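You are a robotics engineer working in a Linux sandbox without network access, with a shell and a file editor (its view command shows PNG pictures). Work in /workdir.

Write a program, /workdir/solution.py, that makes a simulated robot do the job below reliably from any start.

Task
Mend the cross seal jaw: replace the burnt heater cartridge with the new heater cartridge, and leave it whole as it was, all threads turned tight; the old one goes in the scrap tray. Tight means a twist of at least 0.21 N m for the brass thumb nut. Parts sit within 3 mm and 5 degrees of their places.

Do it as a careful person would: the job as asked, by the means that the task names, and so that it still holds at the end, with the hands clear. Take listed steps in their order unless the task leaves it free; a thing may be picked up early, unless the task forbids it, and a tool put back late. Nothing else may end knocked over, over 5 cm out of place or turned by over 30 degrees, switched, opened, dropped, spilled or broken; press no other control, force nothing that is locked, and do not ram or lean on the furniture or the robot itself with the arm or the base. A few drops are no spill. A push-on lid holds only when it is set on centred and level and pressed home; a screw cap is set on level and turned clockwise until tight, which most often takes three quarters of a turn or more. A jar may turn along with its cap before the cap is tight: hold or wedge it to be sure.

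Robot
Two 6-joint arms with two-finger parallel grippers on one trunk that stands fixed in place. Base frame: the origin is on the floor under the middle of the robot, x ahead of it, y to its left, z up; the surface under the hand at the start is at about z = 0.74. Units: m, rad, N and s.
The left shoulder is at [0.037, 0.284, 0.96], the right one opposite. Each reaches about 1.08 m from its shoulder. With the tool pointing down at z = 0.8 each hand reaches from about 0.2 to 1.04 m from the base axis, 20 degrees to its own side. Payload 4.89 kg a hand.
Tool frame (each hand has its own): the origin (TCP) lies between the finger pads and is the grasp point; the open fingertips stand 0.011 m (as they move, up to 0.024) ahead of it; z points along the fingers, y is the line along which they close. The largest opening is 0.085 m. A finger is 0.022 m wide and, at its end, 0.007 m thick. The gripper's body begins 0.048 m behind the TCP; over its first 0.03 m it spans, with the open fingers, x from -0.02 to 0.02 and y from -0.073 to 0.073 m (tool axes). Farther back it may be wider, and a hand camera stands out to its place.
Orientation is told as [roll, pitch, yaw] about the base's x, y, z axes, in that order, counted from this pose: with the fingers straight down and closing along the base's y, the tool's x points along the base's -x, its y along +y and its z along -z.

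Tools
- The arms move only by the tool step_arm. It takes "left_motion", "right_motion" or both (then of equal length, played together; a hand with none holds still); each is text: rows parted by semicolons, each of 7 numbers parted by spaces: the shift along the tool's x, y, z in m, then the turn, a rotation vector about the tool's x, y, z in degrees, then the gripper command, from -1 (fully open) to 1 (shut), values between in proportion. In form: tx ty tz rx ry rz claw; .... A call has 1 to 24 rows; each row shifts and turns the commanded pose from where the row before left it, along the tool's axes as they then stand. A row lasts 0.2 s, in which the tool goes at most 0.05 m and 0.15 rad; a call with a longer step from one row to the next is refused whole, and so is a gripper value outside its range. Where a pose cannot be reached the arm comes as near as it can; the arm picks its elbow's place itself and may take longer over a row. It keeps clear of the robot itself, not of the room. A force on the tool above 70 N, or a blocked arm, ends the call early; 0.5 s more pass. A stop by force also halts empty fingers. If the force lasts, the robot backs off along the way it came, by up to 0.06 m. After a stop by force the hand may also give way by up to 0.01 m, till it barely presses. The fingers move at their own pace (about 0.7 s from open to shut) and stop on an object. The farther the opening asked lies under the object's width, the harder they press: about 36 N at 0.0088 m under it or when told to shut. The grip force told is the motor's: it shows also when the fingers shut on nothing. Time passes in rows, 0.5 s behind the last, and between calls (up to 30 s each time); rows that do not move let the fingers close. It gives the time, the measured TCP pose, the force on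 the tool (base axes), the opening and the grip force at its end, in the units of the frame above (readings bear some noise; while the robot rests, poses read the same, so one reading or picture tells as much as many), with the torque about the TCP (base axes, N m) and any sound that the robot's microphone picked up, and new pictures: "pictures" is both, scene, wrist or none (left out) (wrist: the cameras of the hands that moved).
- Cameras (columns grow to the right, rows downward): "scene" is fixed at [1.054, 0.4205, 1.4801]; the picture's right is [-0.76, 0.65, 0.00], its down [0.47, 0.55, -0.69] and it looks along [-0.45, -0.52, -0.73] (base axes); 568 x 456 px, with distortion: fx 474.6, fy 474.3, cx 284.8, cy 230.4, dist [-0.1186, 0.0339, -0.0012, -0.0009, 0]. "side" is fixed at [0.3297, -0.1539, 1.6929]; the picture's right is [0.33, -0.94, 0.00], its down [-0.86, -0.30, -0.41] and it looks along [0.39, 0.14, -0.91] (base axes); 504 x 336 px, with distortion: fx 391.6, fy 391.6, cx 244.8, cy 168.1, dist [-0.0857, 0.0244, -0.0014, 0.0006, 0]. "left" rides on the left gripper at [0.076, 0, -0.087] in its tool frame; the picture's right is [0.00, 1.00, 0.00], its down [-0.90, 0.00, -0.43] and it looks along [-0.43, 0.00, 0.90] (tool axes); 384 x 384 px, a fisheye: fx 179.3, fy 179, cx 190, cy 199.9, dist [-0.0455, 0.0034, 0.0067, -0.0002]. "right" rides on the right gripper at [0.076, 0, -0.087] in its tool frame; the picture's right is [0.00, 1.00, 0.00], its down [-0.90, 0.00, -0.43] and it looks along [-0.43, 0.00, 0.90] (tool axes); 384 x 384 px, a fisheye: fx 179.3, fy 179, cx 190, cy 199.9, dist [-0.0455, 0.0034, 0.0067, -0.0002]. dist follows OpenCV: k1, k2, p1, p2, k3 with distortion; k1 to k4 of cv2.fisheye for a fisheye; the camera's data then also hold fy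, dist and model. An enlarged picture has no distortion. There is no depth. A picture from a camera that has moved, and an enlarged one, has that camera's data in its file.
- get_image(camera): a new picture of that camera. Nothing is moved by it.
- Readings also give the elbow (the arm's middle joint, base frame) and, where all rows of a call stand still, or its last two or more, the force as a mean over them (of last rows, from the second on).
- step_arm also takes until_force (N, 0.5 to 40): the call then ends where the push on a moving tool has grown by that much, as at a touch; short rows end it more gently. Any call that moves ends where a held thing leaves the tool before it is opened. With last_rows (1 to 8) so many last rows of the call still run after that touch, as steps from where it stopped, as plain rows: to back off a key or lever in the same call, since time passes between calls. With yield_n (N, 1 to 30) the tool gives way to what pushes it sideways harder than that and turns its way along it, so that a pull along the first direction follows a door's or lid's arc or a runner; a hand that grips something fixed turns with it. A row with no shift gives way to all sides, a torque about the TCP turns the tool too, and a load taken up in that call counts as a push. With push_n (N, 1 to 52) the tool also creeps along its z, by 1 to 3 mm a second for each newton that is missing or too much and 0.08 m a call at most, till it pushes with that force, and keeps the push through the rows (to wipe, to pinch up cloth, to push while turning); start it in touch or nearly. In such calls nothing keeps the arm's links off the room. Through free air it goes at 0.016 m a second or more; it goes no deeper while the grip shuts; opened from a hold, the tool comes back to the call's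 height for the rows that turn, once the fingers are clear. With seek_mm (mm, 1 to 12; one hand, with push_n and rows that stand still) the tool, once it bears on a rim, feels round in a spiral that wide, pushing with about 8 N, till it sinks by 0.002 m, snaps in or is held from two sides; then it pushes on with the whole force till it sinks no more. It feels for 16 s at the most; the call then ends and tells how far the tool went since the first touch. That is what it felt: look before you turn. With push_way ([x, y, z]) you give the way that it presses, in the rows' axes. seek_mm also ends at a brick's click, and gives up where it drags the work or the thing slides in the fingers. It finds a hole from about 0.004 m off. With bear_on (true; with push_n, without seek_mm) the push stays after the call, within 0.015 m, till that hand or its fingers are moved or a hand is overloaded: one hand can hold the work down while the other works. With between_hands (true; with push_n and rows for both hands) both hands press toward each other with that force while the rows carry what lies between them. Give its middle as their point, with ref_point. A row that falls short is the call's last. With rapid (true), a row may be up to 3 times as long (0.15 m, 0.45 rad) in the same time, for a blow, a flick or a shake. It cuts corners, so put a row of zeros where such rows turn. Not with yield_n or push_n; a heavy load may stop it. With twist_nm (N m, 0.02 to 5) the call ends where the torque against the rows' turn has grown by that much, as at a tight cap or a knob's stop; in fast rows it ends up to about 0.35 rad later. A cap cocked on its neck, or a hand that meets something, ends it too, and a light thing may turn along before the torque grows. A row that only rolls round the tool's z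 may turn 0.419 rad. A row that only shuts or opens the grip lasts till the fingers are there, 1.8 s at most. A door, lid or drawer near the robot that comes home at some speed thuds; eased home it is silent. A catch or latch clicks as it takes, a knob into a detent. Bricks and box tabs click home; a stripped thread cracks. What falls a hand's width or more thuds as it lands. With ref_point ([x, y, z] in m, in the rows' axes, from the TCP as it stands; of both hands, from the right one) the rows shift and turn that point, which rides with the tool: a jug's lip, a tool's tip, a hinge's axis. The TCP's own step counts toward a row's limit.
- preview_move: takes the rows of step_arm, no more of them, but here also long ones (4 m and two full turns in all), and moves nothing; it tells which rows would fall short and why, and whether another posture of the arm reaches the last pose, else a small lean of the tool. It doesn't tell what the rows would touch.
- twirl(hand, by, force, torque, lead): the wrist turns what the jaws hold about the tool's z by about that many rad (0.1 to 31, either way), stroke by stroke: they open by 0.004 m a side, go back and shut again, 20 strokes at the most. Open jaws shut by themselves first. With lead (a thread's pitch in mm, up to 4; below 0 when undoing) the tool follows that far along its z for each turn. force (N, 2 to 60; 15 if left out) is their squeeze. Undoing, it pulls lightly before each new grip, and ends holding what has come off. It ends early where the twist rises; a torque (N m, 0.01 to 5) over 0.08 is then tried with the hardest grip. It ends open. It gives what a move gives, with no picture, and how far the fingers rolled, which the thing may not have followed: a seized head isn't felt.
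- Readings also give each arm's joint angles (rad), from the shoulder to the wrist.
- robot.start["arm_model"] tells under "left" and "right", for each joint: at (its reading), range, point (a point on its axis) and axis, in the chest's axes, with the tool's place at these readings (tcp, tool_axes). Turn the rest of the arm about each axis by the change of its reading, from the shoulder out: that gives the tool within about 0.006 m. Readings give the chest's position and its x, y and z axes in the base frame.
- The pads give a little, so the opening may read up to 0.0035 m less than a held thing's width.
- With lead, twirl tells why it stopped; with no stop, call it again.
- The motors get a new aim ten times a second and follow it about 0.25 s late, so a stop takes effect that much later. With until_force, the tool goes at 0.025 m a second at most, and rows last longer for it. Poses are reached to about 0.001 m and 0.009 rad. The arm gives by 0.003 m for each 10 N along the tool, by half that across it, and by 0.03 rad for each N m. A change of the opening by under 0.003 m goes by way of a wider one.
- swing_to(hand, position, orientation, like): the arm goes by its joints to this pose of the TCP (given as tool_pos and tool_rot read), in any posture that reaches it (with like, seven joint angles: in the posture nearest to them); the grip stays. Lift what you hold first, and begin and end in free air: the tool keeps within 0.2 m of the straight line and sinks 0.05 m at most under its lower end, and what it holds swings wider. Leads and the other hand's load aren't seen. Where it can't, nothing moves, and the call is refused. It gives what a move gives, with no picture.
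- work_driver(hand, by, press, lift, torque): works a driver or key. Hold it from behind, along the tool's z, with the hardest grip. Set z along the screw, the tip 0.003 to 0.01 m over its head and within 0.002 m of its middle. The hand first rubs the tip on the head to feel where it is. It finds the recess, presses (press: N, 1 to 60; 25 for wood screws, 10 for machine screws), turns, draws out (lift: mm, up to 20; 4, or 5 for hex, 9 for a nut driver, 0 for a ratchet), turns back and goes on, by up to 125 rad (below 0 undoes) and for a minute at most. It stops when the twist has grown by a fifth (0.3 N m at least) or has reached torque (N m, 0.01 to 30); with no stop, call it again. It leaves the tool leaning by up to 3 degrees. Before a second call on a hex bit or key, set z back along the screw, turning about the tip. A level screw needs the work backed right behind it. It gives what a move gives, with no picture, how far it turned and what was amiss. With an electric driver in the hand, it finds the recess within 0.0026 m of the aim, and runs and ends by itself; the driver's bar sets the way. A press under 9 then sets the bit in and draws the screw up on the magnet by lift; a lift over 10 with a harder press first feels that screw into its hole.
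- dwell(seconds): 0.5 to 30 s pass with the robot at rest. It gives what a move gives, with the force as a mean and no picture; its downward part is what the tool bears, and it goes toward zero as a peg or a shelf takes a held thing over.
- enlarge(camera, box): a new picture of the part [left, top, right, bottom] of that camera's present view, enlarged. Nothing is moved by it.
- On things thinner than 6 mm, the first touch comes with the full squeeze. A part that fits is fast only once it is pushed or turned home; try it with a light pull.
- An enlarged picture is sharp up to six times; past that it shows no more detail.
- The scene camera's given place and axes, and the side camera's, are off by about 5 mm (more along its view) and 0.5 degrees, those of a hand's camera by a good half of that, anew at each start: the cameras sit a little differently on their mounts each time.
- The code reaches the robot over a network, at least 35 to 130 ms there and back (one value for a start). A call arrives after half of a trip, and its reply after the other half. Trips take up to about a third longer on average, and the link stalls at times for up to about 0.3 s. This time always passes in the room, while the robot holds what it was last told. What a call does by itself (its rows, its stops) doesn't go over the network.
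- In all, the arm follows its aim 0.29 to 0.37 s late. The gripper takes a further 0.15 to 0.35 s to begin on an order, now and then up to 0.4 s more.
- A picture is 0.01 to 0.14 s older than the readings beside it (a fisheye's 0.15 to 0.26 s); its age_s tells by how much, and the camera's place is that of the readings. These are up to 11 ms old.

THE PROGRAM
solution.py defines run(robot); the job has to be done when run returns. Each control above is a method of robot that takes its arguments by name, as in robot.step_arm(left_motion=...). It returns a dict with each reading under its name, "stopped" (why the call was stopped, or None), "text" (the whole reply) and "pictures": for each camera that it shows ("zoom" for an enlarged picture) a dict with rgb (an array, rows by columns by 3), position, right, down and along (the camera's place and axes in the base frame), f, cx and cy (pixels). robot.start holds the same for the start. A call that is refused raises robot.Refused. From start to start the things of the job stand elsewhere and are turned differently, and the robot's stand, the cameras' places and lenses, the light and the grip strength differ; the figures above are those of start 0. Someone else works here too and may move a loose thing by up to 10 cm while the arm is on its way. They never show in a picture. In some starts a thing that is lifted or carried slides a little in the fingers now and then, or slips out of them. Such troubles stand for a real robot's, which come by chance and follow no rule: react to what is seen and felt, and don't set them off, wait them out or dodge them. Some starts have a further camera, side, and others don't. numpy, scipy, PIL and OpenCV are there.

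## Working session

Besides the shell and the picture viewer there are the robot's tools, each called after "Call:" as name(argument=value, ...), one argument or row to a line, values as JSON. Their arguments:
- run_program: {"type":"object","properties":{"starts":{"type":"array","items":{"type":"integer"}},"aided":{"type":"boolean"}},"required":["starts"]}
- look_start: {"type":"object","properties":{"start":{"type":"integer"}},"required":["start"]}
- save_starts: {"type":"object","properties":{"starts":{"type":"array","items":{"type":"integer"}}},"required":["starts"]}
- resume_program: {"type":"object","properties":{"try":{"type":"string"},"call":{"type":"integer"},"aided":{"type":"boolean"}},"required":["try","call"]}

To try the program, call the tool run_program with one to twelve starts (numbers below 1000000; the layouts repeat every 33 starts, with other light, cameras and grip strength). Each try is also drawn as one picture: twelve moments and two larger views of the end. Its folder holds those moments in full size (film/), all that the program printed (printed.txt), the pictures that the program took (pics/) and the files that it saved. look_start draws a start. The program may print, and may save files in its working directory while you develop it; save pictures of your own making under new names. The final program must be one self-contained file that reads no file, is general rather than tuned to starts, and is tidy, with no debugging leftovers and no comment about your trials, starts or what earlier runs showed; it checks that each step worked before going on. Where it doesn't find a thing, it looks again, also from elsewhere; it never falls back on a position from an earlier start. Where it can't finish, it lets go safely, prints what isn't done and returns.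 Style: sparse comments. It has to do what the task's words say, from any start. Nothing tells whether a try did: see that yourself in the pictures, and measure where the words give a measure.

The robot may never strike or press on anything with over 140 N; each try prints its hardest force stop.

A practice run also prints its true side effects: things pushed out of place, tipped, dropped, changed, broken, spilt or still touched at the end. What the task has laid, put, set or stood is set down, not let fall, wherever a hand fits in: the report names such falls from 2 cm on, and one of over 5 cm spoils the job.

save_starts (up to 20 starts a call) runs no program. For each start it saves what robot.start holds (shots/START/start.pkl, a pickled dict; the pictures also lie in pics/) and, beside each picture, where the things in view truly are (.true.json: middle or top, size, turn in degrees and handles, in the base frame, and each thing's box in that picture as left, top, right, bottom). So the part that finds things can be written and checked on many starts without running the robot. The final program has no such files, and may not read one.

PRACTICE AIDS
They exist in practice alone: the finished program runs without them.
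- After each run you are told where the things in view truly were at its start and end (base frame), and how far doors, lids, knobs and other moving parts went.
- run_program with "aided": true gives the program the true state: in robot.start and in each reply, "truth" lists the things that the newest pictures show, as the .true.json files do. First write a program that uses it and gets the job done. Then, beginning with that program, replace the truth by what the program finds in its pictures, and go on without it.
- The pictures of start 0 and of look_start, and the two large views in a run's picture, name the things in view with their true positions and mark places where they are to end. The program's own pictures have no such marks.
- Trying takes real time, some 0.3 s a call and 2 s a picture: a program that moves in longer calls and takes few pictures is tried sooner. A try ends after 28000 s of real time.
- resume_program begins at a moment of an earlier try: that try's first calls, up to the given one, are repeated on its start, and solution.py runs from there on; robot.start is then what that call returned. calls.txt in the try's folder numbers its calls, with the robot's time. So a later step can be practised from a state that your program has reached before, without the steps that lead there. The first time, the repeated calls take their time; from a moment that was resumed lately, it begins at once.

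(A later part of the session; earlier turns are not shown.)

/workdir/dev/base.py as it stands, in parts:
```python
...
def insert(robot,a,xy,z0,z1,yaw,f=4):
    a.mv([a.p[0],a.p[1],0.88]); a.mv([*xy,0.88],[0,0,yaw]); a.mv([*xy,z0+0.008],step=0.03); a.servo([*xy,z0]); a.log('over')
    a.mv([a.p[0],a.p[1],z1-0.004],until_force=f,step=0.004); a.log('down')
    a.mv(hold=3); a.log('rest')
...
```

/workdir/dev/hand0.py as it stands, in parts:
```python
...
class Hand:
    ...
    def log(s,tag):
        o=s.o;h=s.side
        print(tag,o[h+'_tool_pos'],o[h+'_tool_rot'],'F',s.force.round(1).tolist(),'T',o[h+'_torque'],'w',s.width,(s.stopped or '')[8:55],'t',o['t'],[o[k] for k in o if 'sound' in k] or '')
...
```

View /workdir/view/a.png

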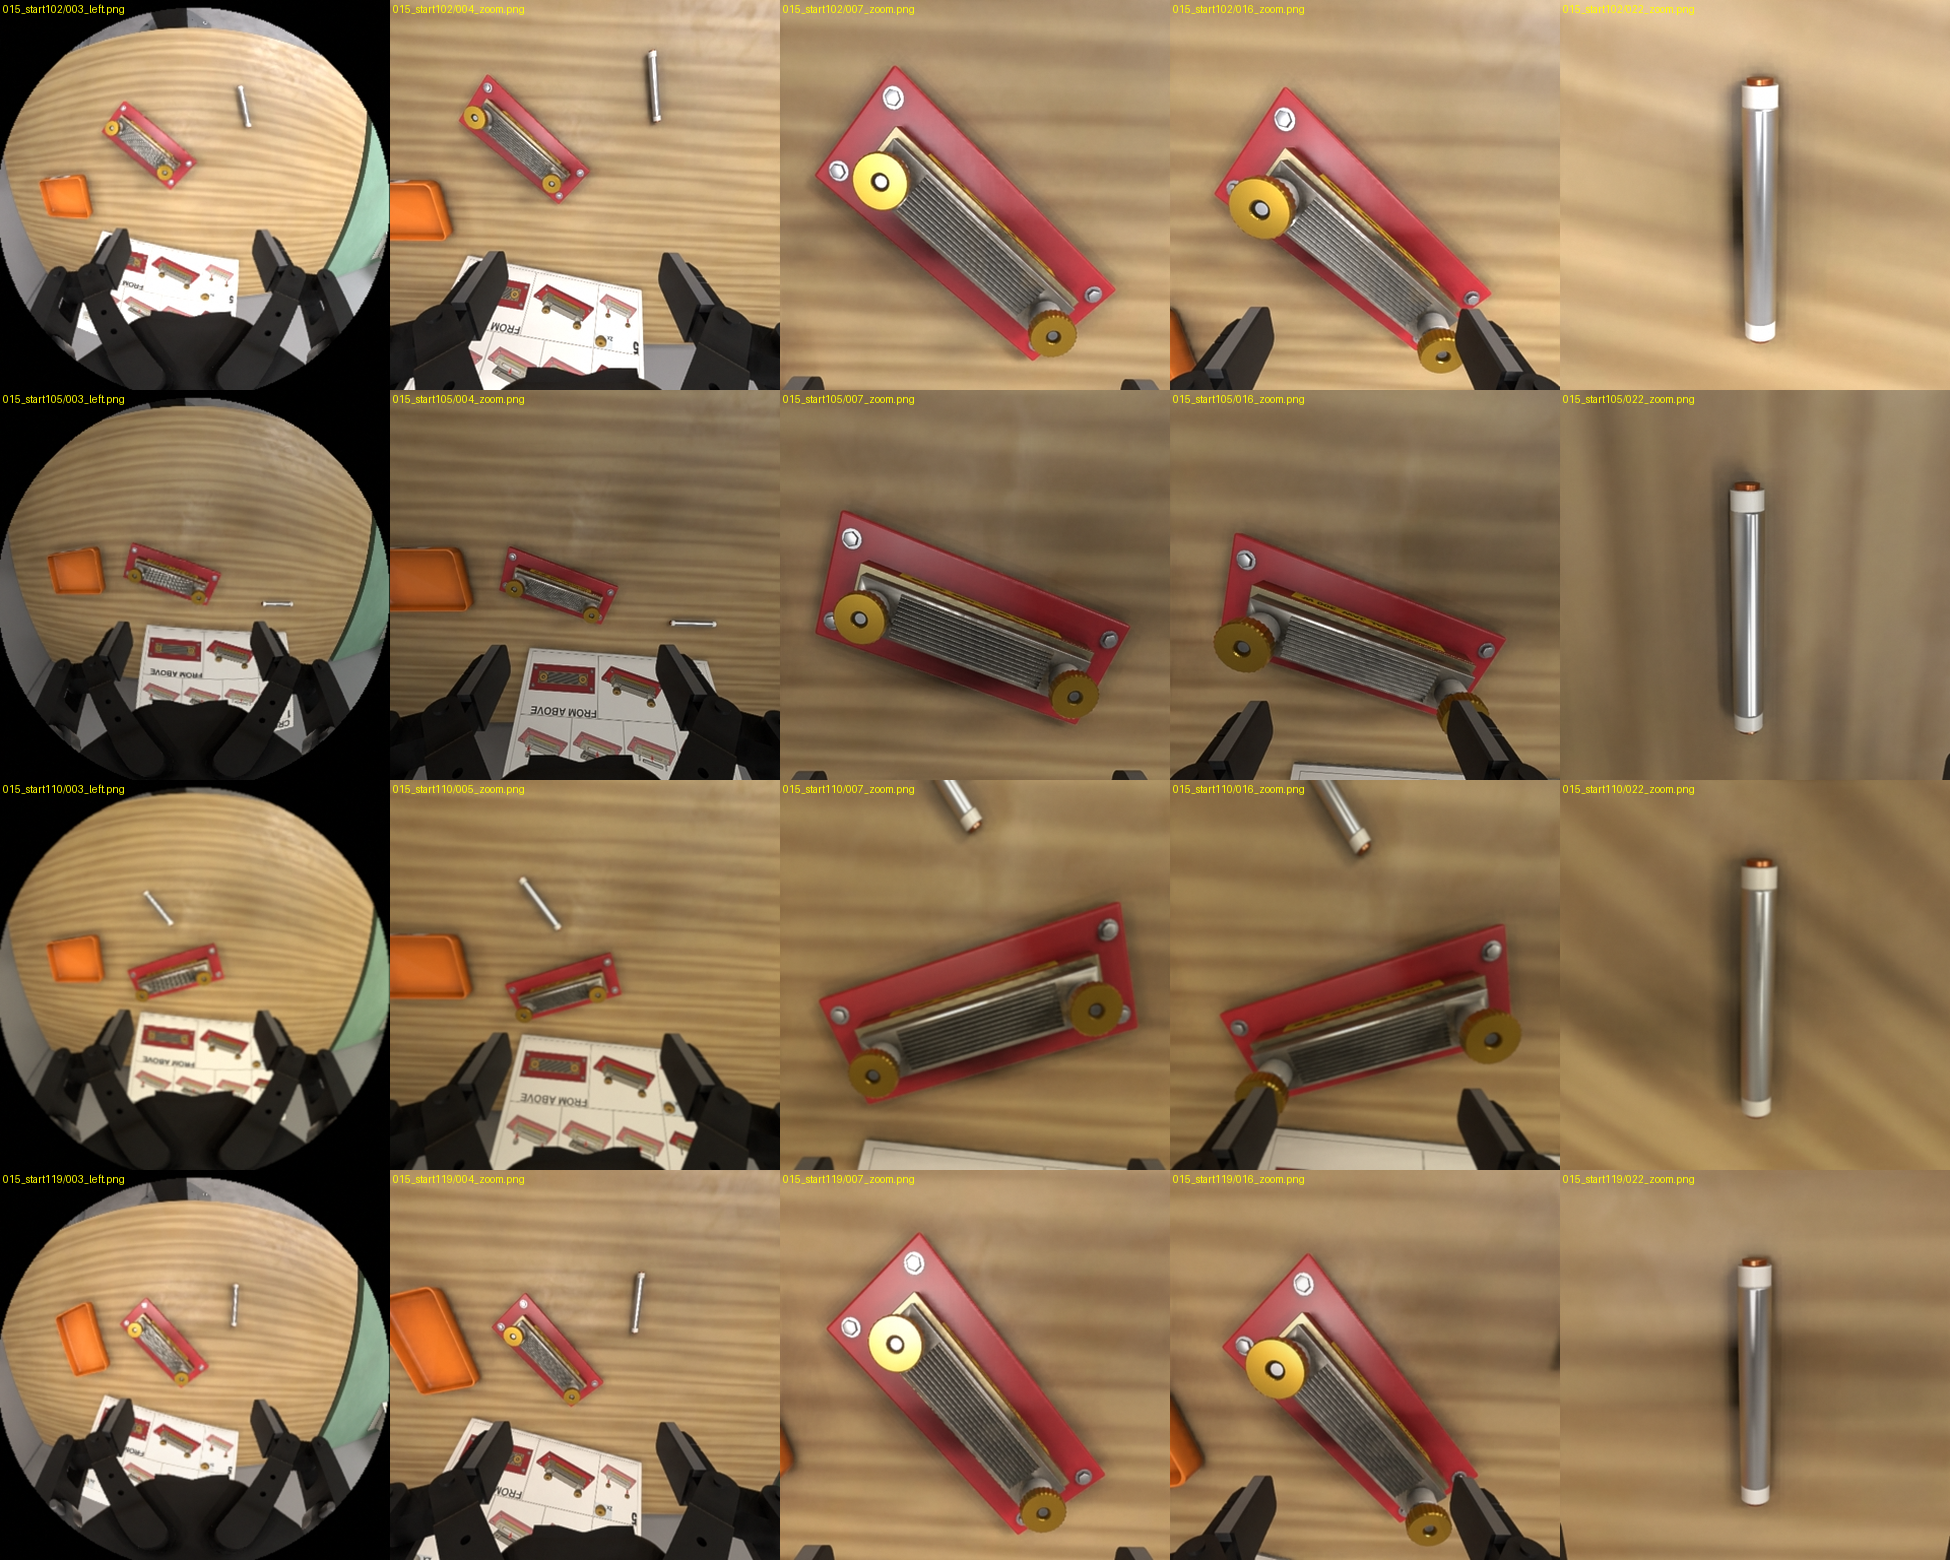

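```bash
cd /workdir; cat > dev/vis0.py <<'E'
import numpy as np, cv2
from scipy.spatial.transform import Rotation as Rot
from scipy import ndimage
TABLE = 0.74
def rz(a):
    c, s = np.cos(a), np.sin(a)
    return np.array([[c, -s, 0], [s, c, 0], [0, 0, 1.0]])

class View:
    def __init__(self, pic, tool=None, fix=None):
        self.pic, self.tool = pic, tool
        self.rgb = pic['rgb'].astype(np.float32)
        self.mount(np.zeros(6) if fix is None else fix)

    def mount(self, fix):
        axes = np.array([self.pic[k] for k in ('right', 'down', 'along')], float)
        self.eye = np.array(self.pic['position']) + fix[:3] @ axes
        self.axes = Rot.from_rotvec(fix[3:6]).as_matrix() @ axes

    def pixels(self, points):
        pic = self.pic
        x, y, z = np.moveaxis((points - self.eye) @ self.axes.T, -1, 0)
        d = pic.get('dist')
        if pic.get('model') == 'fisheye':
            r = np.hypot(x, y) + 1e-9
            t = np.arctan2(r, z)
            k = t * (1 + d[0] * t**2 + d[1] * t**4 + d[2] * t**6 + d[3] * t**8) / r
            x, y = x * k, y * k
        else:
            x, y = x / np.maximum(z, 1e-3), y / np.maximum(z, 1e-3)
            if d is not None:
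                r = np.minimum(x * x + y * y, 1.0)
                k = 1 + d[0] * r + d[1] * r * r
                x, y = x * k, y * k
        return np.stack([pic['f'] * x + pic['cx'], pic.get('fy', pic['f']) * y + pic['cy']], -1)

    def sees(self, points):
        uv = self.pixels(points)
        h, w = self.rgb.shape[:2]
        ok = (uv > 2).all(-1) & (uv[..., 0] < w - 3) & (uv[..., 1] < h - 3)
        if self.pic.get('model') == 'fisheye':
            ok &= np.hypot(uv[..., 0] - self.pic['cx'], uv[..., 1] - self.pic['cy']) < 0.97 * self.pic['f']
        if self.tool is not None:
            pos, rot, width = self.tool
            eye, end = (self.eye - pos) @ rot, (points - pos) @ rot
            ray = end - eye
            t = (0.0125 - eye[0]) / np.minimum(ray[..., 0], -1e-9)
            y, z = eye[1] + t * ray[..., 1], eye[2] + t * ray[..., 2]
            far = np.minimum((-0.012 - eye[0]) / np.minimum(ray[..., 0], -1e-9), 1)
            far = np.minimum(far, (0.025 - eye[2]) / np.maximum(ray[..., 2], 1e-9))
            between = (np.abs(eye[1] + far * ray[..., 1]) < width / 2 - 0.001) & (z > -0.025)
            ok &= (t > 1) | (z > 0.026) | between
        return ok

    def sample(self, image, uv):
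        uv = uv.astype(np.float32)
        return cv2.remap(image, uv[..., 0], uv[..., 1], cv2.INTER_LINEAR, borderMode=cv2.BORDER_REPLICATE)

    def plan(self, centre, half, res, z):
        t = np.arange(-half, half + res / 2, res)
        x, y = np.meshgrid(centre[0] + t, centre[1] + t, indexing='ij')
        grid = np.stack([x, y, np.full_like(x, z)], -1)
        return self.sample(self.rgb, self.pixels(grid)), self.sees(grid), grid[..., :2]

def box_edges(half, z0, z1, eye, step=0.002):
    pts, out, tan = [], [], []
    for axis in (0, 1):
        for sign in (-1, 1):
            t = np.arange(-half[1 - axis] + 0.003, half[1 - axis] - 0.002, step)
            p = np.zeros((len(t), 3))
            p[:, axis], p[:, 1 - axis] = sign * half[axis], t
            p[:, 2] = z0 if sign * eye[axis] > half[axis] else z1
            pts.append(p)
            out.append(np.tile(np.eye(3)[axis] * sign, (len(t), 1)))
            tan.append(np.tile(np.eye(3)[1 - axis], (len(t), 1)))
    return np.vstack(pts), np.vstack(out), np.vstack(tan)
E
cat > dev/t1.py <<'E'
import sys,pickle,glob
sys.path.insert(0,'dev')
from vis0 import *
from PIL import Image
rows=[]
for f in sorted(glob.glob('runs/015_*/data.pkl')):
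    D=pickle.load(open(f,'rb')); d=D[0]
    v=View(d['pic'],(d['pos'],d['rot'],d['width']))
    img,ok,xy=v.plan([0.75,0.1],0.5,0.002,0.748)
    l=np.log(img+8); rg=l[...,0]-l[...,1]; bg=l[...,2]-l[...,1]
    near=ok&(np.hypot(xy[...,0]-0.75,xy[...,1]-0.1)<0.25)
    w=np.median(rg[near]),np.median(bg[near])
    T={t['name']:t for t in d['truth'] if 'centre' in t}
    def at(p):
        i,j=np.unravel_index(np.argmin(((xy-p)**2).sum(-1)),rg.shape); return np.round([rg[i,j]-w[0],bg[i,j]-w[1]],2)
    J=T['spare jaw block']; a=np.radians(J['yaw']); u=np.array([np.cos(a),np.sin(a)])
    wood=near&(np.abs(rg-w[0])<0.15)&(np.abs(bg-w[1])<0.2)
    print(f[9:17],np.round(w,2),'sd',rg[wood].std().round(3),bg[wood].std().round(3),'plate',at(J['centre'][:2]+u*0.1),at(J['centre'][:2]-u*0.1),'tray',at(T['scrap tray']['centre'][:2]) if 'scrap tray' in T else None,'rod',at(T['new heater cartridge']['centre'][:2]))
    c=np.dstack([128+(rg-w[0])*300,np.full_like(rg,128),128+(bg-w[1])*300]).clip(0,255)*ok[...,None]
    rows.append(np.vstack([img*(0.4+0.6*ok[...,None]),c]))
Image.fromarray(np.hstack(rows[:4]).astype(np.uint8)).save('view/a.png')
E
python3 dev/t1.py
```

```text
start102 [ 0.16 -0.27] sd 0.021 0.039 plate [0.4  0.15] [0.72 0.34] tray None rod [-0.13  0.25]
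start104 [ 0.22 -0.33] sd 0.033 0.047 plate [0.81 0.36] [0.51 0.33] tray [ 0.44 -0.42] rod [-0.18  0.28]
start105 [ 0.17 -0.3 ] sd 0.027 0.04 plate [0.81 0.35] [0.93 0.36] tray [ 0.48 -0.59] rod [-0.16  0.27]
start107 [ 0.2  -0.39] sd 0.026 0.042 plate [-0.03  0.  ] [ 0.09 -0.56] tray [ 0.46 -0.59] rod [-0.15  0.31]
start109 [ 0.14 -0.33] sd 0.023 0.041 plate [0.46 0.2 ] [0.57 0.32] tray None rod [-0.11  0.25]
start110 [ 0.2 -0.4] sd 0.027 0.043 plate [0.53 0.25] [0.88 0.36] tray [ 0.43 -0.55] rod [-0.12  0.25]
start117 [ 0.18 -0.36] sd 0.026 0.041 plate [0.68 0.36] [0.82 0.35] tray [ 0.5 -0.6] rod [-0.13  0.25]
start119 [ 0.2  -0.31] sd 0.023 0.04 plate [0.5  0.32] [0.9  0.34] tray [ 0.34 -0.4 ] rod [-0.14  0.26]
```

View /workdir/view/a.png

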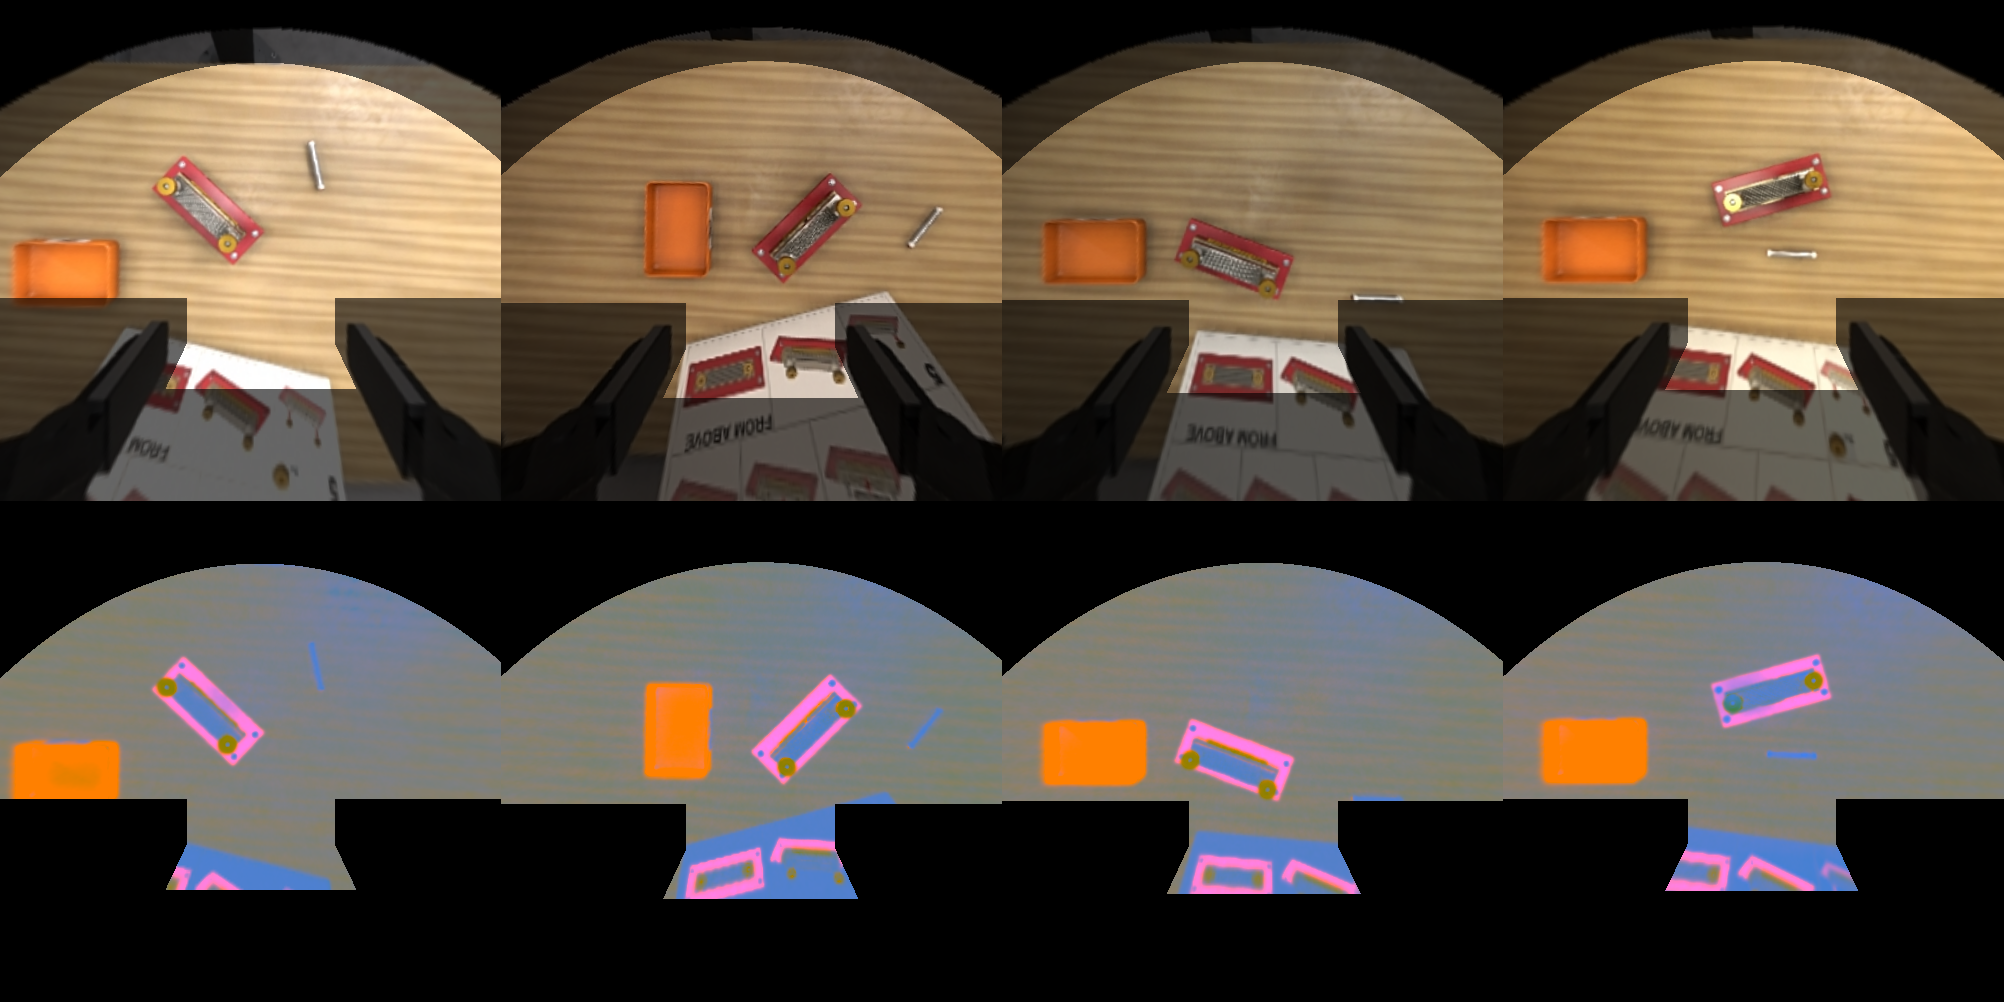

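```bash
cd /workdir && ls -la . dev view | head -100 && cat dev/hand0.py dev/exp.py
```

```text
.:
total 40
drwxr-xr-x  8 agent agent 4096 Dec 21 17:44 .
drwxr-xr-x 22 root  root  4096 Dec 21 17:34 ..
drwxr-xr-x  2 agent agent 4096 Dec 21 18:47 dev
drwxr-xr-x  2 agent agent 4096 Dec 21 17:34 pics
drwxr-xr-x 23 agent agent 4096 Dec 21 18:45 runs
drwxr-xr-x 35 agent agent 4096 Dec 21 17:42 shots
-rw-r--r--  1 agent agent 7077 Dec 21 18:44 solution.py
drwxr-xr-x  3 agent agent 4096 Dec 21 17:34 start0
drwxr-xr-x  2 agent agent 4096 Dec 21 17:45 view

dev:
total 48
drwxr-xr-x 2 agent agent 4096 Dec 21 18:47 .
drwxr-xr-x 8 agent agent 4096 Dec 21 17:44 ..
-rw-r--r-- 1 agent agent 7268 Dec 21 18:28 base.py
-rw-r--r-- 1 agent agent 2318 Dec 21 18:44 exp.py
-rw-r--r-- 1 agent agent 3007 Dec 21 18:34 hand0.py
-rw-r--r-- 1 agent agent   64 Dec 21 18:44 last.sh
-rw-r--r-- 1 agent agent  988 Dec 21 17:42 list.py
-rw-r--r-- 1 agent agent  709 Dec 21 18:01 list2.py
-rw-r--r-- 1 agent agent  513 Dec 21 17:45 sheet.py
-rw-r--r-- 1 agent agent 1293 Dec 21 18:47 t1.py
-rw-r--r-- 1 agent agent 3438 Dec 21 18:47 vis0.py

view:
total 12448
drwxr-xr-x 2 agent agent    4096 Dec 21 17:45 .
drwxr-xr-x 8 agent agent    4096 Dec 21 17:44 ..
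-rw-r--r-- 1 agent agent 1154113 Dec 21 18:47 a.png
-rw-r--r-- 1 agent agent 3030043 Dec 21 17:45 b.png
-rw-r--r-- 1 agent agent 3111934 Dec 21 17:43 scenes0.png
-rw-r--r-- 1 agent agent 3109188 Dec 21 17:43 scenes12.png
-rw-r--r-- 1 agent agent 2326213 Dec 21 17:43 scenes24.png
import numpy as np, cv2
from scipy.spatial.transform import Rotation as Rot
DOWN = np.diag([-1.0, 1.0, -1.0])
def rz(a): return Rot.from_rotvec([0,0,a]).as_matrix()
def claw(w): return float(np.clip(1-2*w/0.085,-1,1))
def tr(o,names=None):
    for t in o.get('truth',[]):
        if 'centre' in t and (names is None or any(n in t['name'] for n in names)): print('   ',t['name'][:12],t['centre'],t['yaw'],t['tilt'])
class Hand:
    def __init__(s, robot, side, grip=-1.0):
        s.robot, s.side, s.grip = robot, side, grip
        s.read(robot.start); s.p, s.R = s.pos.copy(), s.rot.copy()
    def read(s, o):
        g=lambda k:o[s.side+'_'+k]
        s.o=o; s.pos=np.array(g('tool_pos')); s.rot=Rot.from_euler('xyz',g('tool_rot')).as_matrix()@DOWN
        s.force=np.array(o.get(s.side+'_mean force',g('ft_force'))); s.torque=np.array(g('torque')); s.width=g('width'); s.q=g('joint angles'); s.stopped=o['stopped']
    def play(s, rows, **kw):
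        for i in range(0,len(rows),24):
            part=rows[i:i+24]
            s.read(s.robot.step_arm(**{s.side+'_motion':';'.join(' '.join('%.6f'%v for v in r) for r in part)},**kw))
            s.grip=part[-1][6]
            if s.stopped:
                s.p=s.pos.copy()
                if any(any(r[3:6]) for r in part) or 'measured' in s.stopped: s.R=s.rot.copy()
                return False
            for r in part:
                s.p=s.p+s.R@np.array(r[:3]); s.R=s.R@Rot.from_rotvec(np.radians(r[3:6])).as_matrix()
        return True
    def still(s,n=1,g=None): return [[0]*6+[s.grip if g is None else g]]*n
    def go(s,p=None,yaw=None,g=None,step=0.04,hold=0,R=None,**kw):
        p=s.p if p is None else np.array(p,float)
        if R is None: R=s.R if yaw is None else rz(yaw)@DOWN
        if g is not None: s.grip=g
        rv=Rot.from_matrix(s.R.T@R).as_rotvec()
        n=int(max(1,np.ceil(np.linalg.norm(p-s.p)/step),np.ceil(np.linalg.norm(rv)/0.14)))
        rows=[];Rc=s.R
        for i in range(n):
            rows.append([*(Rc.T@(p-s.p)/n),*np.round(np.degrees(rv/n),6),s.grip]);Rc=Rc@Rot.from_rotvec(rv/n).as_matrix()
        return s.play(rows+s.still(hold),**kw)
    def servo(s,p,yaw=None,tol=0.0007,**k):
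        p=np.array(p,float); R=s.R if yaw is None else rz(yaw)@DOWN
        s.go(p,R=R,**k)
        for i in range(3):
            e=s.pos-p
            if np.linalg.norm(e[:2])<tol and abs(e[2])<0.0012: break
            s.p=s.p+0.7*e; s.go(p,R=R)
    def roll(s,ang,pre=[],post=[],step=0.41,**kw):
        n=int(np.ceil(abs(ang)/step)); g=pre[-1][6] if pre else s.grip
        return s.play(pre+[[0,0,0,0,0,-np.degrees(ang/n),g]]*n+post,**kw)
    def log(s,tag):
        o=s.o;h=s.side
        print(tag,o[h+'_tool_pos'],o[h+'_tool_rot'],'F',s.force.round(1).tolist(),'T',o[h+'_torque'],'w',s.width,(s.stopped or '')[8:55],'t',o['t'],[o[k] for k in o if 'sound' in k] or '')
    def press(s,z1,f=4,extra=0.003):
        s.go([*s.p[:2],z1-0.002],step=0.005,until_force=f)
        s.go([*s.p[:2],s.pos[2]-extra],hold=2)
def probe(a,xy,u,offs,z0,z1,f=4):
    for d in offs:
        q=np.array(xy)+np.array(u)*d/1000
        a.servo([*q,z0]); e=(a.pos[:2]-xy)*1000
        a.press(z1,f)
        print('probe',d,'e',np.round([e@u,e@[-u[1],u[0]]],1),'depth',round((a.pos[2]-z1)*1000,1),'end',np.round(((a.pos[:2]-xy)*1000)@np.array([u,[-u[1],u[0]]]).T,1),a.force.round(1),a.torque)
        a.go([a.p[0],a.p[1],z0],step=0.01)
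def seat(a,xy,z0,z1,w,f=4):
    a.servo([*xy,z0]); a.press(z1,f); a.log('seat')
    if a.pos[2]>z1+0.002: raise SystemExit
    a.play([[0,0,-0.002,0,0,0,a.grip]]+a.still(1,claw(w))); a.go([*xy,0.87])
def over(a,xy,z,yaw):
    a.go([a.p[0],a.p[1],0.87]);a.go([*xy,0.87],yaw);a.go([*xy,z],step=0.02)
def pick(a,xy,z,w,yaw,lift=0.04):
    a.go([*xy,0.87],yaw,g=claw(w)); a.go([*xy,z+0.015],step=0.03); a.servo([*xy,z])
    a.play(a.still(1,1)); a.log('shut')
    a.go(a.p+[0,0,lift],step=0.01)
import pickle
def project(pic,P):
    P=np.atleast_2d(P)-pic['position']
    c=np.stack([P@pic['right'],P@pic['down'],P@pic['along']],1)
    d=pic.get('dist')
    r=np.hypot(c[:,0],c[:,1])+1e-12; t=np.arctan2(r,c[:,2])
    td=t*(1+d[0]*t**2+d[1]*t**4+d[2]*t**6+d[3]*t**8); x,y=c[:,0]/r*td,c[:,1]/r*td
    return np.stack([pic['f']*x+pic['cx'],pic.get('fy',pic['f'])*y+pic['cy']],1)
DATA=[]
def keep(a,tag,o,key):
    DATA.append(dict(tag=tag,pic=o['pictures'][key],pos=a.pos.copy(),rot=a.rot.copy(),width=a.width,truth=o.get('truth')))
    pickle.dump(DATA,open('data.pkl','wb'))
def zoom(robot,a,tag,P,r):
    st=robot.start; pic=dict(st['pictures'][a.side]); p0=np.array(st[a.side+'_tool_pos']); R0=Rot.from_euler('xyz',st[a.side+'_tool_rot']).as_matrix()@DOWN
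    pts=np.array(P)+r*np.array([[1,0,0],[-1,0,0],[0,1,0],[0,-1,0],[.7,.7,0],[-.7,.7,0],[.7,-.7,0],[-.7,-.7,0]])
    uv=project(pic,(pts-a.pos)@a.rot@R0.T+p0); lo,hi=uv.min(0),uv.max(0); c=(lo+hi)/2; h=max(hi-lo)/2
    box=[int(v) for v in np.clip([*(c-h),*(c+h)],0,383)]
    o=robot.enlarge(camera=a.side,box=box); keep(a,tag,o,'zoom'); DATA[-1]['box']=box
    return o
def thing(o,n):
    return [t for t in o['truth'] if n in t['name'] and 'centre' in t]
def reach(p,rmax=0.89):
    p=np.array(p,float); d=p[:2]-[0.06,0.42]; r=np.linalg.norm(d); lim=np.hypot(np.sqrt(0.80**2-(p[2]+0.242-0.96)**2)+0.1,0.134)
    if r>lim: p[:2]=[0.06,0.42]+d*lim/r
    return p
```

```bash
cd /workdir && cat dev/vis0.py dev/sheet.py && tail -80 solution.py
```

```text
import numpy as np, cv2
from scipy.spatial.transform import Rotation as Rot
from scipy import ndimage
TABLE = 0.74
def rz(a):
    c, s = np.cos(a), np.sin(a)
    return np.array([[c, -s, 0], [s, c, 0], [0, 0, 1.0]])

class View:
    def __init__(self, pic, tool=None, fix=None):
        self.pic, self.tool = pic, tool
        self.rgb = pic['rgb'].astype(np.float32)
        self.mount(np.zeros(6) if fix is None else fix)

    def mount(self, fix):
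        axes = np.array([self.pic[k] for k in ('right', 'down', 'along')], float)
        self.eye = np.array(self.pic['position']) + fix[:3] @ axes
        self.axes = Rot.from_rotvec(fix[3:6]).as_matrix() @ axes

    def pixels(self, points):
        pic = self.pic
        x, y, z = np.moveaxis((points - self.eye) @ self.axes.T, -1, 0)
        d = pic.get('dist')
        if pic.get('model') == 'fisheye':
            r = np.hypot(x, y) + 1e-9
            t = np.arctan2(r, z)
            k = t * (1 + d[0] * t**2 + d[1] * t**4 + d[2] * t**6 + d[3] * t**8) / r
            x, y = x * k, y * k
        else:
            x, y = x / np.maximum(z, 1e-3), y / np.maximum(z, 1e-3)
            if d is not None:
                r = np.minimum(x * x + y * y, 1.0)
                k = 1 + d[0] * r + d[1] * r * r
                x, y = x * k, y * k
        return np.stack([pic['f'] * x + pic['cx'], pic.get('fy', pic['f']) * y + pic['cy']], -1)

    def sees(self, points):
        uv = self.pixels(points)
        h, w = self.rgb.shape[:2]
        ok = (uv > 2).all(-1) & (uv[..., 0] < w - 3) & (uv[..., 1] < h - 3)
        if self.pic.get('model') == 'fisheye':
            ok &= np.hypot(uv[..., 0] - self.pic['cx'], uv[..., 1] - self.pic['cy']) < 0.97 * self.pic['f']
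        if self.tool is not None:
            pos, rot, width = self.tool
            eye, end = (self.eye - pos) @ rot, (points - pos) @ rot
            ray = end - eye
            t = (0.0125 - eye[0]) / np.minimum(ray[..., 0], -1e-9)
            y, z = eye[1] + t * ray[..., 1], eye[2] + t * ray[..., 2]
            far = np.minimum((-0.012 - eye[0]) / np.minimum(ray[..., 0], -1e-9), 1)
            far = np.minimum(far, (0.025 - eye[2]) / np.maximum(ray[..., 2], 1e-9))
            between = (np.abs(eye[1] + far * ray[..., 1]) < width / 2 - 0.001) & (z > -0.025)
            ok &= (t > 1) | (z > 0.026) | between
        return ok

    def sample(self, image, uv):
        uv = uv.astype(np.float32)
        return cv2.remap(image, uv[..., 0], uv[..., 1], cv2.INTER_LINEAR, borderMode=cv2.BORDER_REPLICATE)

    def plan(self, centre, half, res, z):
        t = np.arange(-half, half + res / 2, res)
        x, y = np.meshgrid(centre[0] + t, centre[1] + t, indexing='ij')
        grid = np.stack([x, y, np.full_like(x, z)], -1)
        return self.sample(self.rgb, self.pixels(grid)), self.sees(grid), grid[..., :2]

def box_edges(half, z0, z1, eye, step=0.002):
    pts, out, tan = [], [], []
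    for axis in (0, 1):
        for sign in (-1, 1):
            t = np.arange(-half[1 - axis] + 0.003, half[1 - axis] - 0.002, step)
            p = np.zeros((len(t), 3))
            p[:, axis], p[:, 1 - axis] = sign * half[axis], t
            p[:, 2] = z0 if sign * eye[axis] > half[axis] else z1
            pts.append(p)
            out.append(np.tile(np.eye(3)[axis] * sign, (len(t), 1)))
            tan.append(np.tile(np.eye(3)[1 - axis], (len(t), 1)))
    return np.vstack(pts), np.vstack(out), np.vstack(tan)
import sys,glob,os
from PIL import Image, ImageDraw
out=sys.argv[1]; cols=int(sys.argv[2]); w=int(sys.argv[3]); fs=sys.argv[4:]
ims=[Image.open(f).convert('RGB') for f in fs]
ims=[im.resize((w,int(im.height*w/im.width)),Image.LANCZOS) for im in ims]
h=max(i.height for i in ims)
W=Image.new('RGB',(cols*w,((len(ims)+cols-1)//cols)*h))
for i,im in enumerate(ims):
    ImageDraw.Draw(im).text((3,3),'/'.join(fs[i].split('/')[-3:]).replace('/pics',''),fill=(255,255,0)); W.paste(im,(i%cols*w,i//cols*h))
W.save(out)
            s.p=s.p+0.7*e; s.go(p,R=R)
    def roll(s,ang,pre=[],post=[],step=0.41,**kw):
        n=int(np.ceil(abs(ang)/step)); g=pre[-1][6] if pre else s.grip
        return s.play(pre+[[0,0,0,0,0,-np.degrees(ang/n),g]]*n+post,**kw)
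    def log(s,tag):
        o=s.o;h=s.side
        print(tag,o[h+'_tool_pos'],o[h+'_tool_rot'],'F',s.force.round(1).tolist(),'T',o[h+'_torque'],'w',s.width,(s.stopped or '')[8:55],'t',o['t'],[o[k] for k in o if 'sound' in k] or '')
    def press(s,z1,f=4,extra=0.003):
        s.go([*s.p[:2],z1-0.002],step=0.005,until_force=f)
        s.go([*s.p[:2],s.pos[2]-extra],hold=2)
def probe(a,xy,u,offs,z0,z1,f=4):
    for d in offs:
        q=np.array(xy)+np.array(u)*d/1000
        a.servo([*q,z0]); e=(a.pos[:2]-xy)*1000
        a.press(z1,f)
        print('probe',d,'e',np.round([e@u,e@[-u[1],u[0]]],1),'depth',round((a.pos[2]-z1)*1000,1),'end',np.round(((a.pos[:2]-xy)*1000)@np.array([u,[-u[1],u[0]]]).T,1),a.force.round(1),a.torque)
        a.go([a.p[0],a.p[1],z0],step=0.01)
def seat(a,xy,z0,z1,w,f=4):
    a.servo([*xy,z0]); a.press(z1,f); a.log('seat')
    if a.pos[2]>z1+0.002: raise SystemExit
    a.play([[0,0,-0.002,0,0,0,a.grip]]+a.still(1,claw(w))); a.go([*xy,0.87])
def over(a,xy,z,yaw):
    a.go([a.p[0],a.p[1],0.87]);a.go([*xy,0.87],yaw);a.go([*xy,z],step=0.02)
def pick(a,xy,z,w,yaw,lift=0.04):
    a.go([*xy,0.87],yaw,g=claw(w)); a.go([*xy,z+0.015],step=0.03); a.servo([*xy,z])
    a.play(a.still(1,1)); a.log('shut')
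    a.go(a.p+[0,0,lift],step=0.01)
import pickle
def project(pic,P):
    P=np.atleast_2d(P)-pic['position']
    c=np.stack([P@pic['right'],P@pic['down'],P@pic['along']],1)
    d=pic.get('dist')
    r=np.hypot(c[:,0],c[:,1])+1e-12; t=np.arctan2(r,c[:,2])
    td=t*(1+d[0]*t**2+d[1]*t**4+d[2]*t**6+d[3]*t**8); x,y=c[:,0]/r*td,c[:,1]/r*td
    return np.stack([pic['f']*x+pic['cx'],pic.get('fy',pic['f'])*y+pic['cy']],1)
DATA=[]
def keep(a,tag,o,key):
    DATA.append(dict(tag=tag,pic=o['pictures'][key],pos=a.pos.copy(),rot=a.rot.copy(),width=a.width,truth=o.get('truth')))
    pickle.dump(DATA,open('data.pkl','wb'))
def zoom(robot,a,tag,P,r):
    st=robot.start; pic=dict(st['pictures'][a.side]); p0=np.array(st[a.side+'_tool_pos']); R0=Rot.from_euler('xyz',st[a.side+'_tool_rot']).as_matrix()@DOWN
    pts=np.array(P)+r*np.array([[1,0,0],[-1,0,0],[0,1,0],[0,-1,0],[.7,.7,0],[-.7,.7,0],[.7,-.7,0],[-.7,-.7,0]])
    uv=project(pic,(pts-a.pos)@a.rot@R0.T+p0); lo,hi=uv.min(0),uv.max(0); c=(lo+hi)/2; h=max(hi-lo)/2
    box=[int(v) for v in np.clip([*(c-h),*(c+h)],0,383)]
    o=robot.enlarge(camera=a.side,box=box); keep(a,tag,o,'zoom'); DATA[-1]['box']=box
    return o
def thing(o,n):
    return [t for t in o['truth'] if n in t['name'] and 'centre' in t]
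def reach(p,rmax=0.89):
    p=np.array(p,float); d=p[:2]-[0.06,0.42]; r=np.linalg.norm(d); lim=np.hypot(np.sqrt(0.80**2-(p[2]+0.242-0.96)**2)+0.1,0.134)
    if r>lim: p[:2]=[0.06,0.42]+d*lim/r
    return p
def run(robot):
    a=Hand(robot,'left'); b=Hand(robot,'right')
    b.go([0.48,-0.36,1.05],step=0.048)
    J=thing(robot.start,'block')[0]; C=np.array(J['centre'][:2])
    a.go([0.70,0.12,1.06],0,hold=2); o=robot.get_image(camera='left'); keep(a,'survey',o,'left')
    keep(a,'tile',robot.enlarge(camera='left',box=[80,80,300,300]),'zoom')
    for z,ys in ((0.96,(0,1.6,-1.6)),(0.86,(-1.6,0,1.6))):
        for i,y in enumerate(ys):
            if i==0: a.go(reach([*C,z]),hold=2)
            else: a.roll(y-np.arctan2(a.R[1,1],a.R[0,1])+np.pi/2 if False else y-ys[i-1],post=a.still(2))
            o=zoom(robot,a,'cal',[*C,0.75],0.125)
    a.roll(-1.6)
    for k in range(3):
        t=(thing(o,'new') or thing(robot.start,'new'))[0]; P=np.array(t['centre'][:2]); y=(np.radians(t['yaw'])+np.pi/2)%np.pi-np.pi/2
        a.go(reach([*P,0.86]),y,hold=2); o=zoom(robot,a,'rod',[*P,0.746],0.07)
        t2=thing(o,'new')
        if t2 and np.linalg.norm(t2[0]['centre'][:2]-P)<0.002: break
        print('MOVED',t,t2); o=robot.get_image(camera='left')
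    a.go([*P,0.785],g=claw(0.026),step=0.03); a.servo([*P,0.7683]); a.play(a.still(1,1)); o=zoom(robot,a,'held',[*P,0.746],0.065)
    def rel():
        t=thing(a.o,'new')
        print('t',a.o['t'],'w',a.width,[((a.rot.T@(np.array(x['centre'])-a.pos)*1000).round(0).tolist(),x['tilt']) for x in t],a.stopped or '',[a.o[k] for k in a.o if 'sound' in k] or '')
    a.go([*P,0.86],step=0.02); rel()
    for k in range(8):
        a.go([0.62,0.3,0.86] if k%2==0 else [*P,0.86]); rel()
        if a.width<0.005: break
    o=zoom(robot,a,'held2',[*a.pos[:2],a.pos[2]-0.022],0.065)
    a.go([*a.p[:2],0.78]); a.go([*a.p[:2],0.76],step=0.004,until_force=3); a.play(a.still(1,claw(0.03))); a.go([*a.p[:2],0.86])
```

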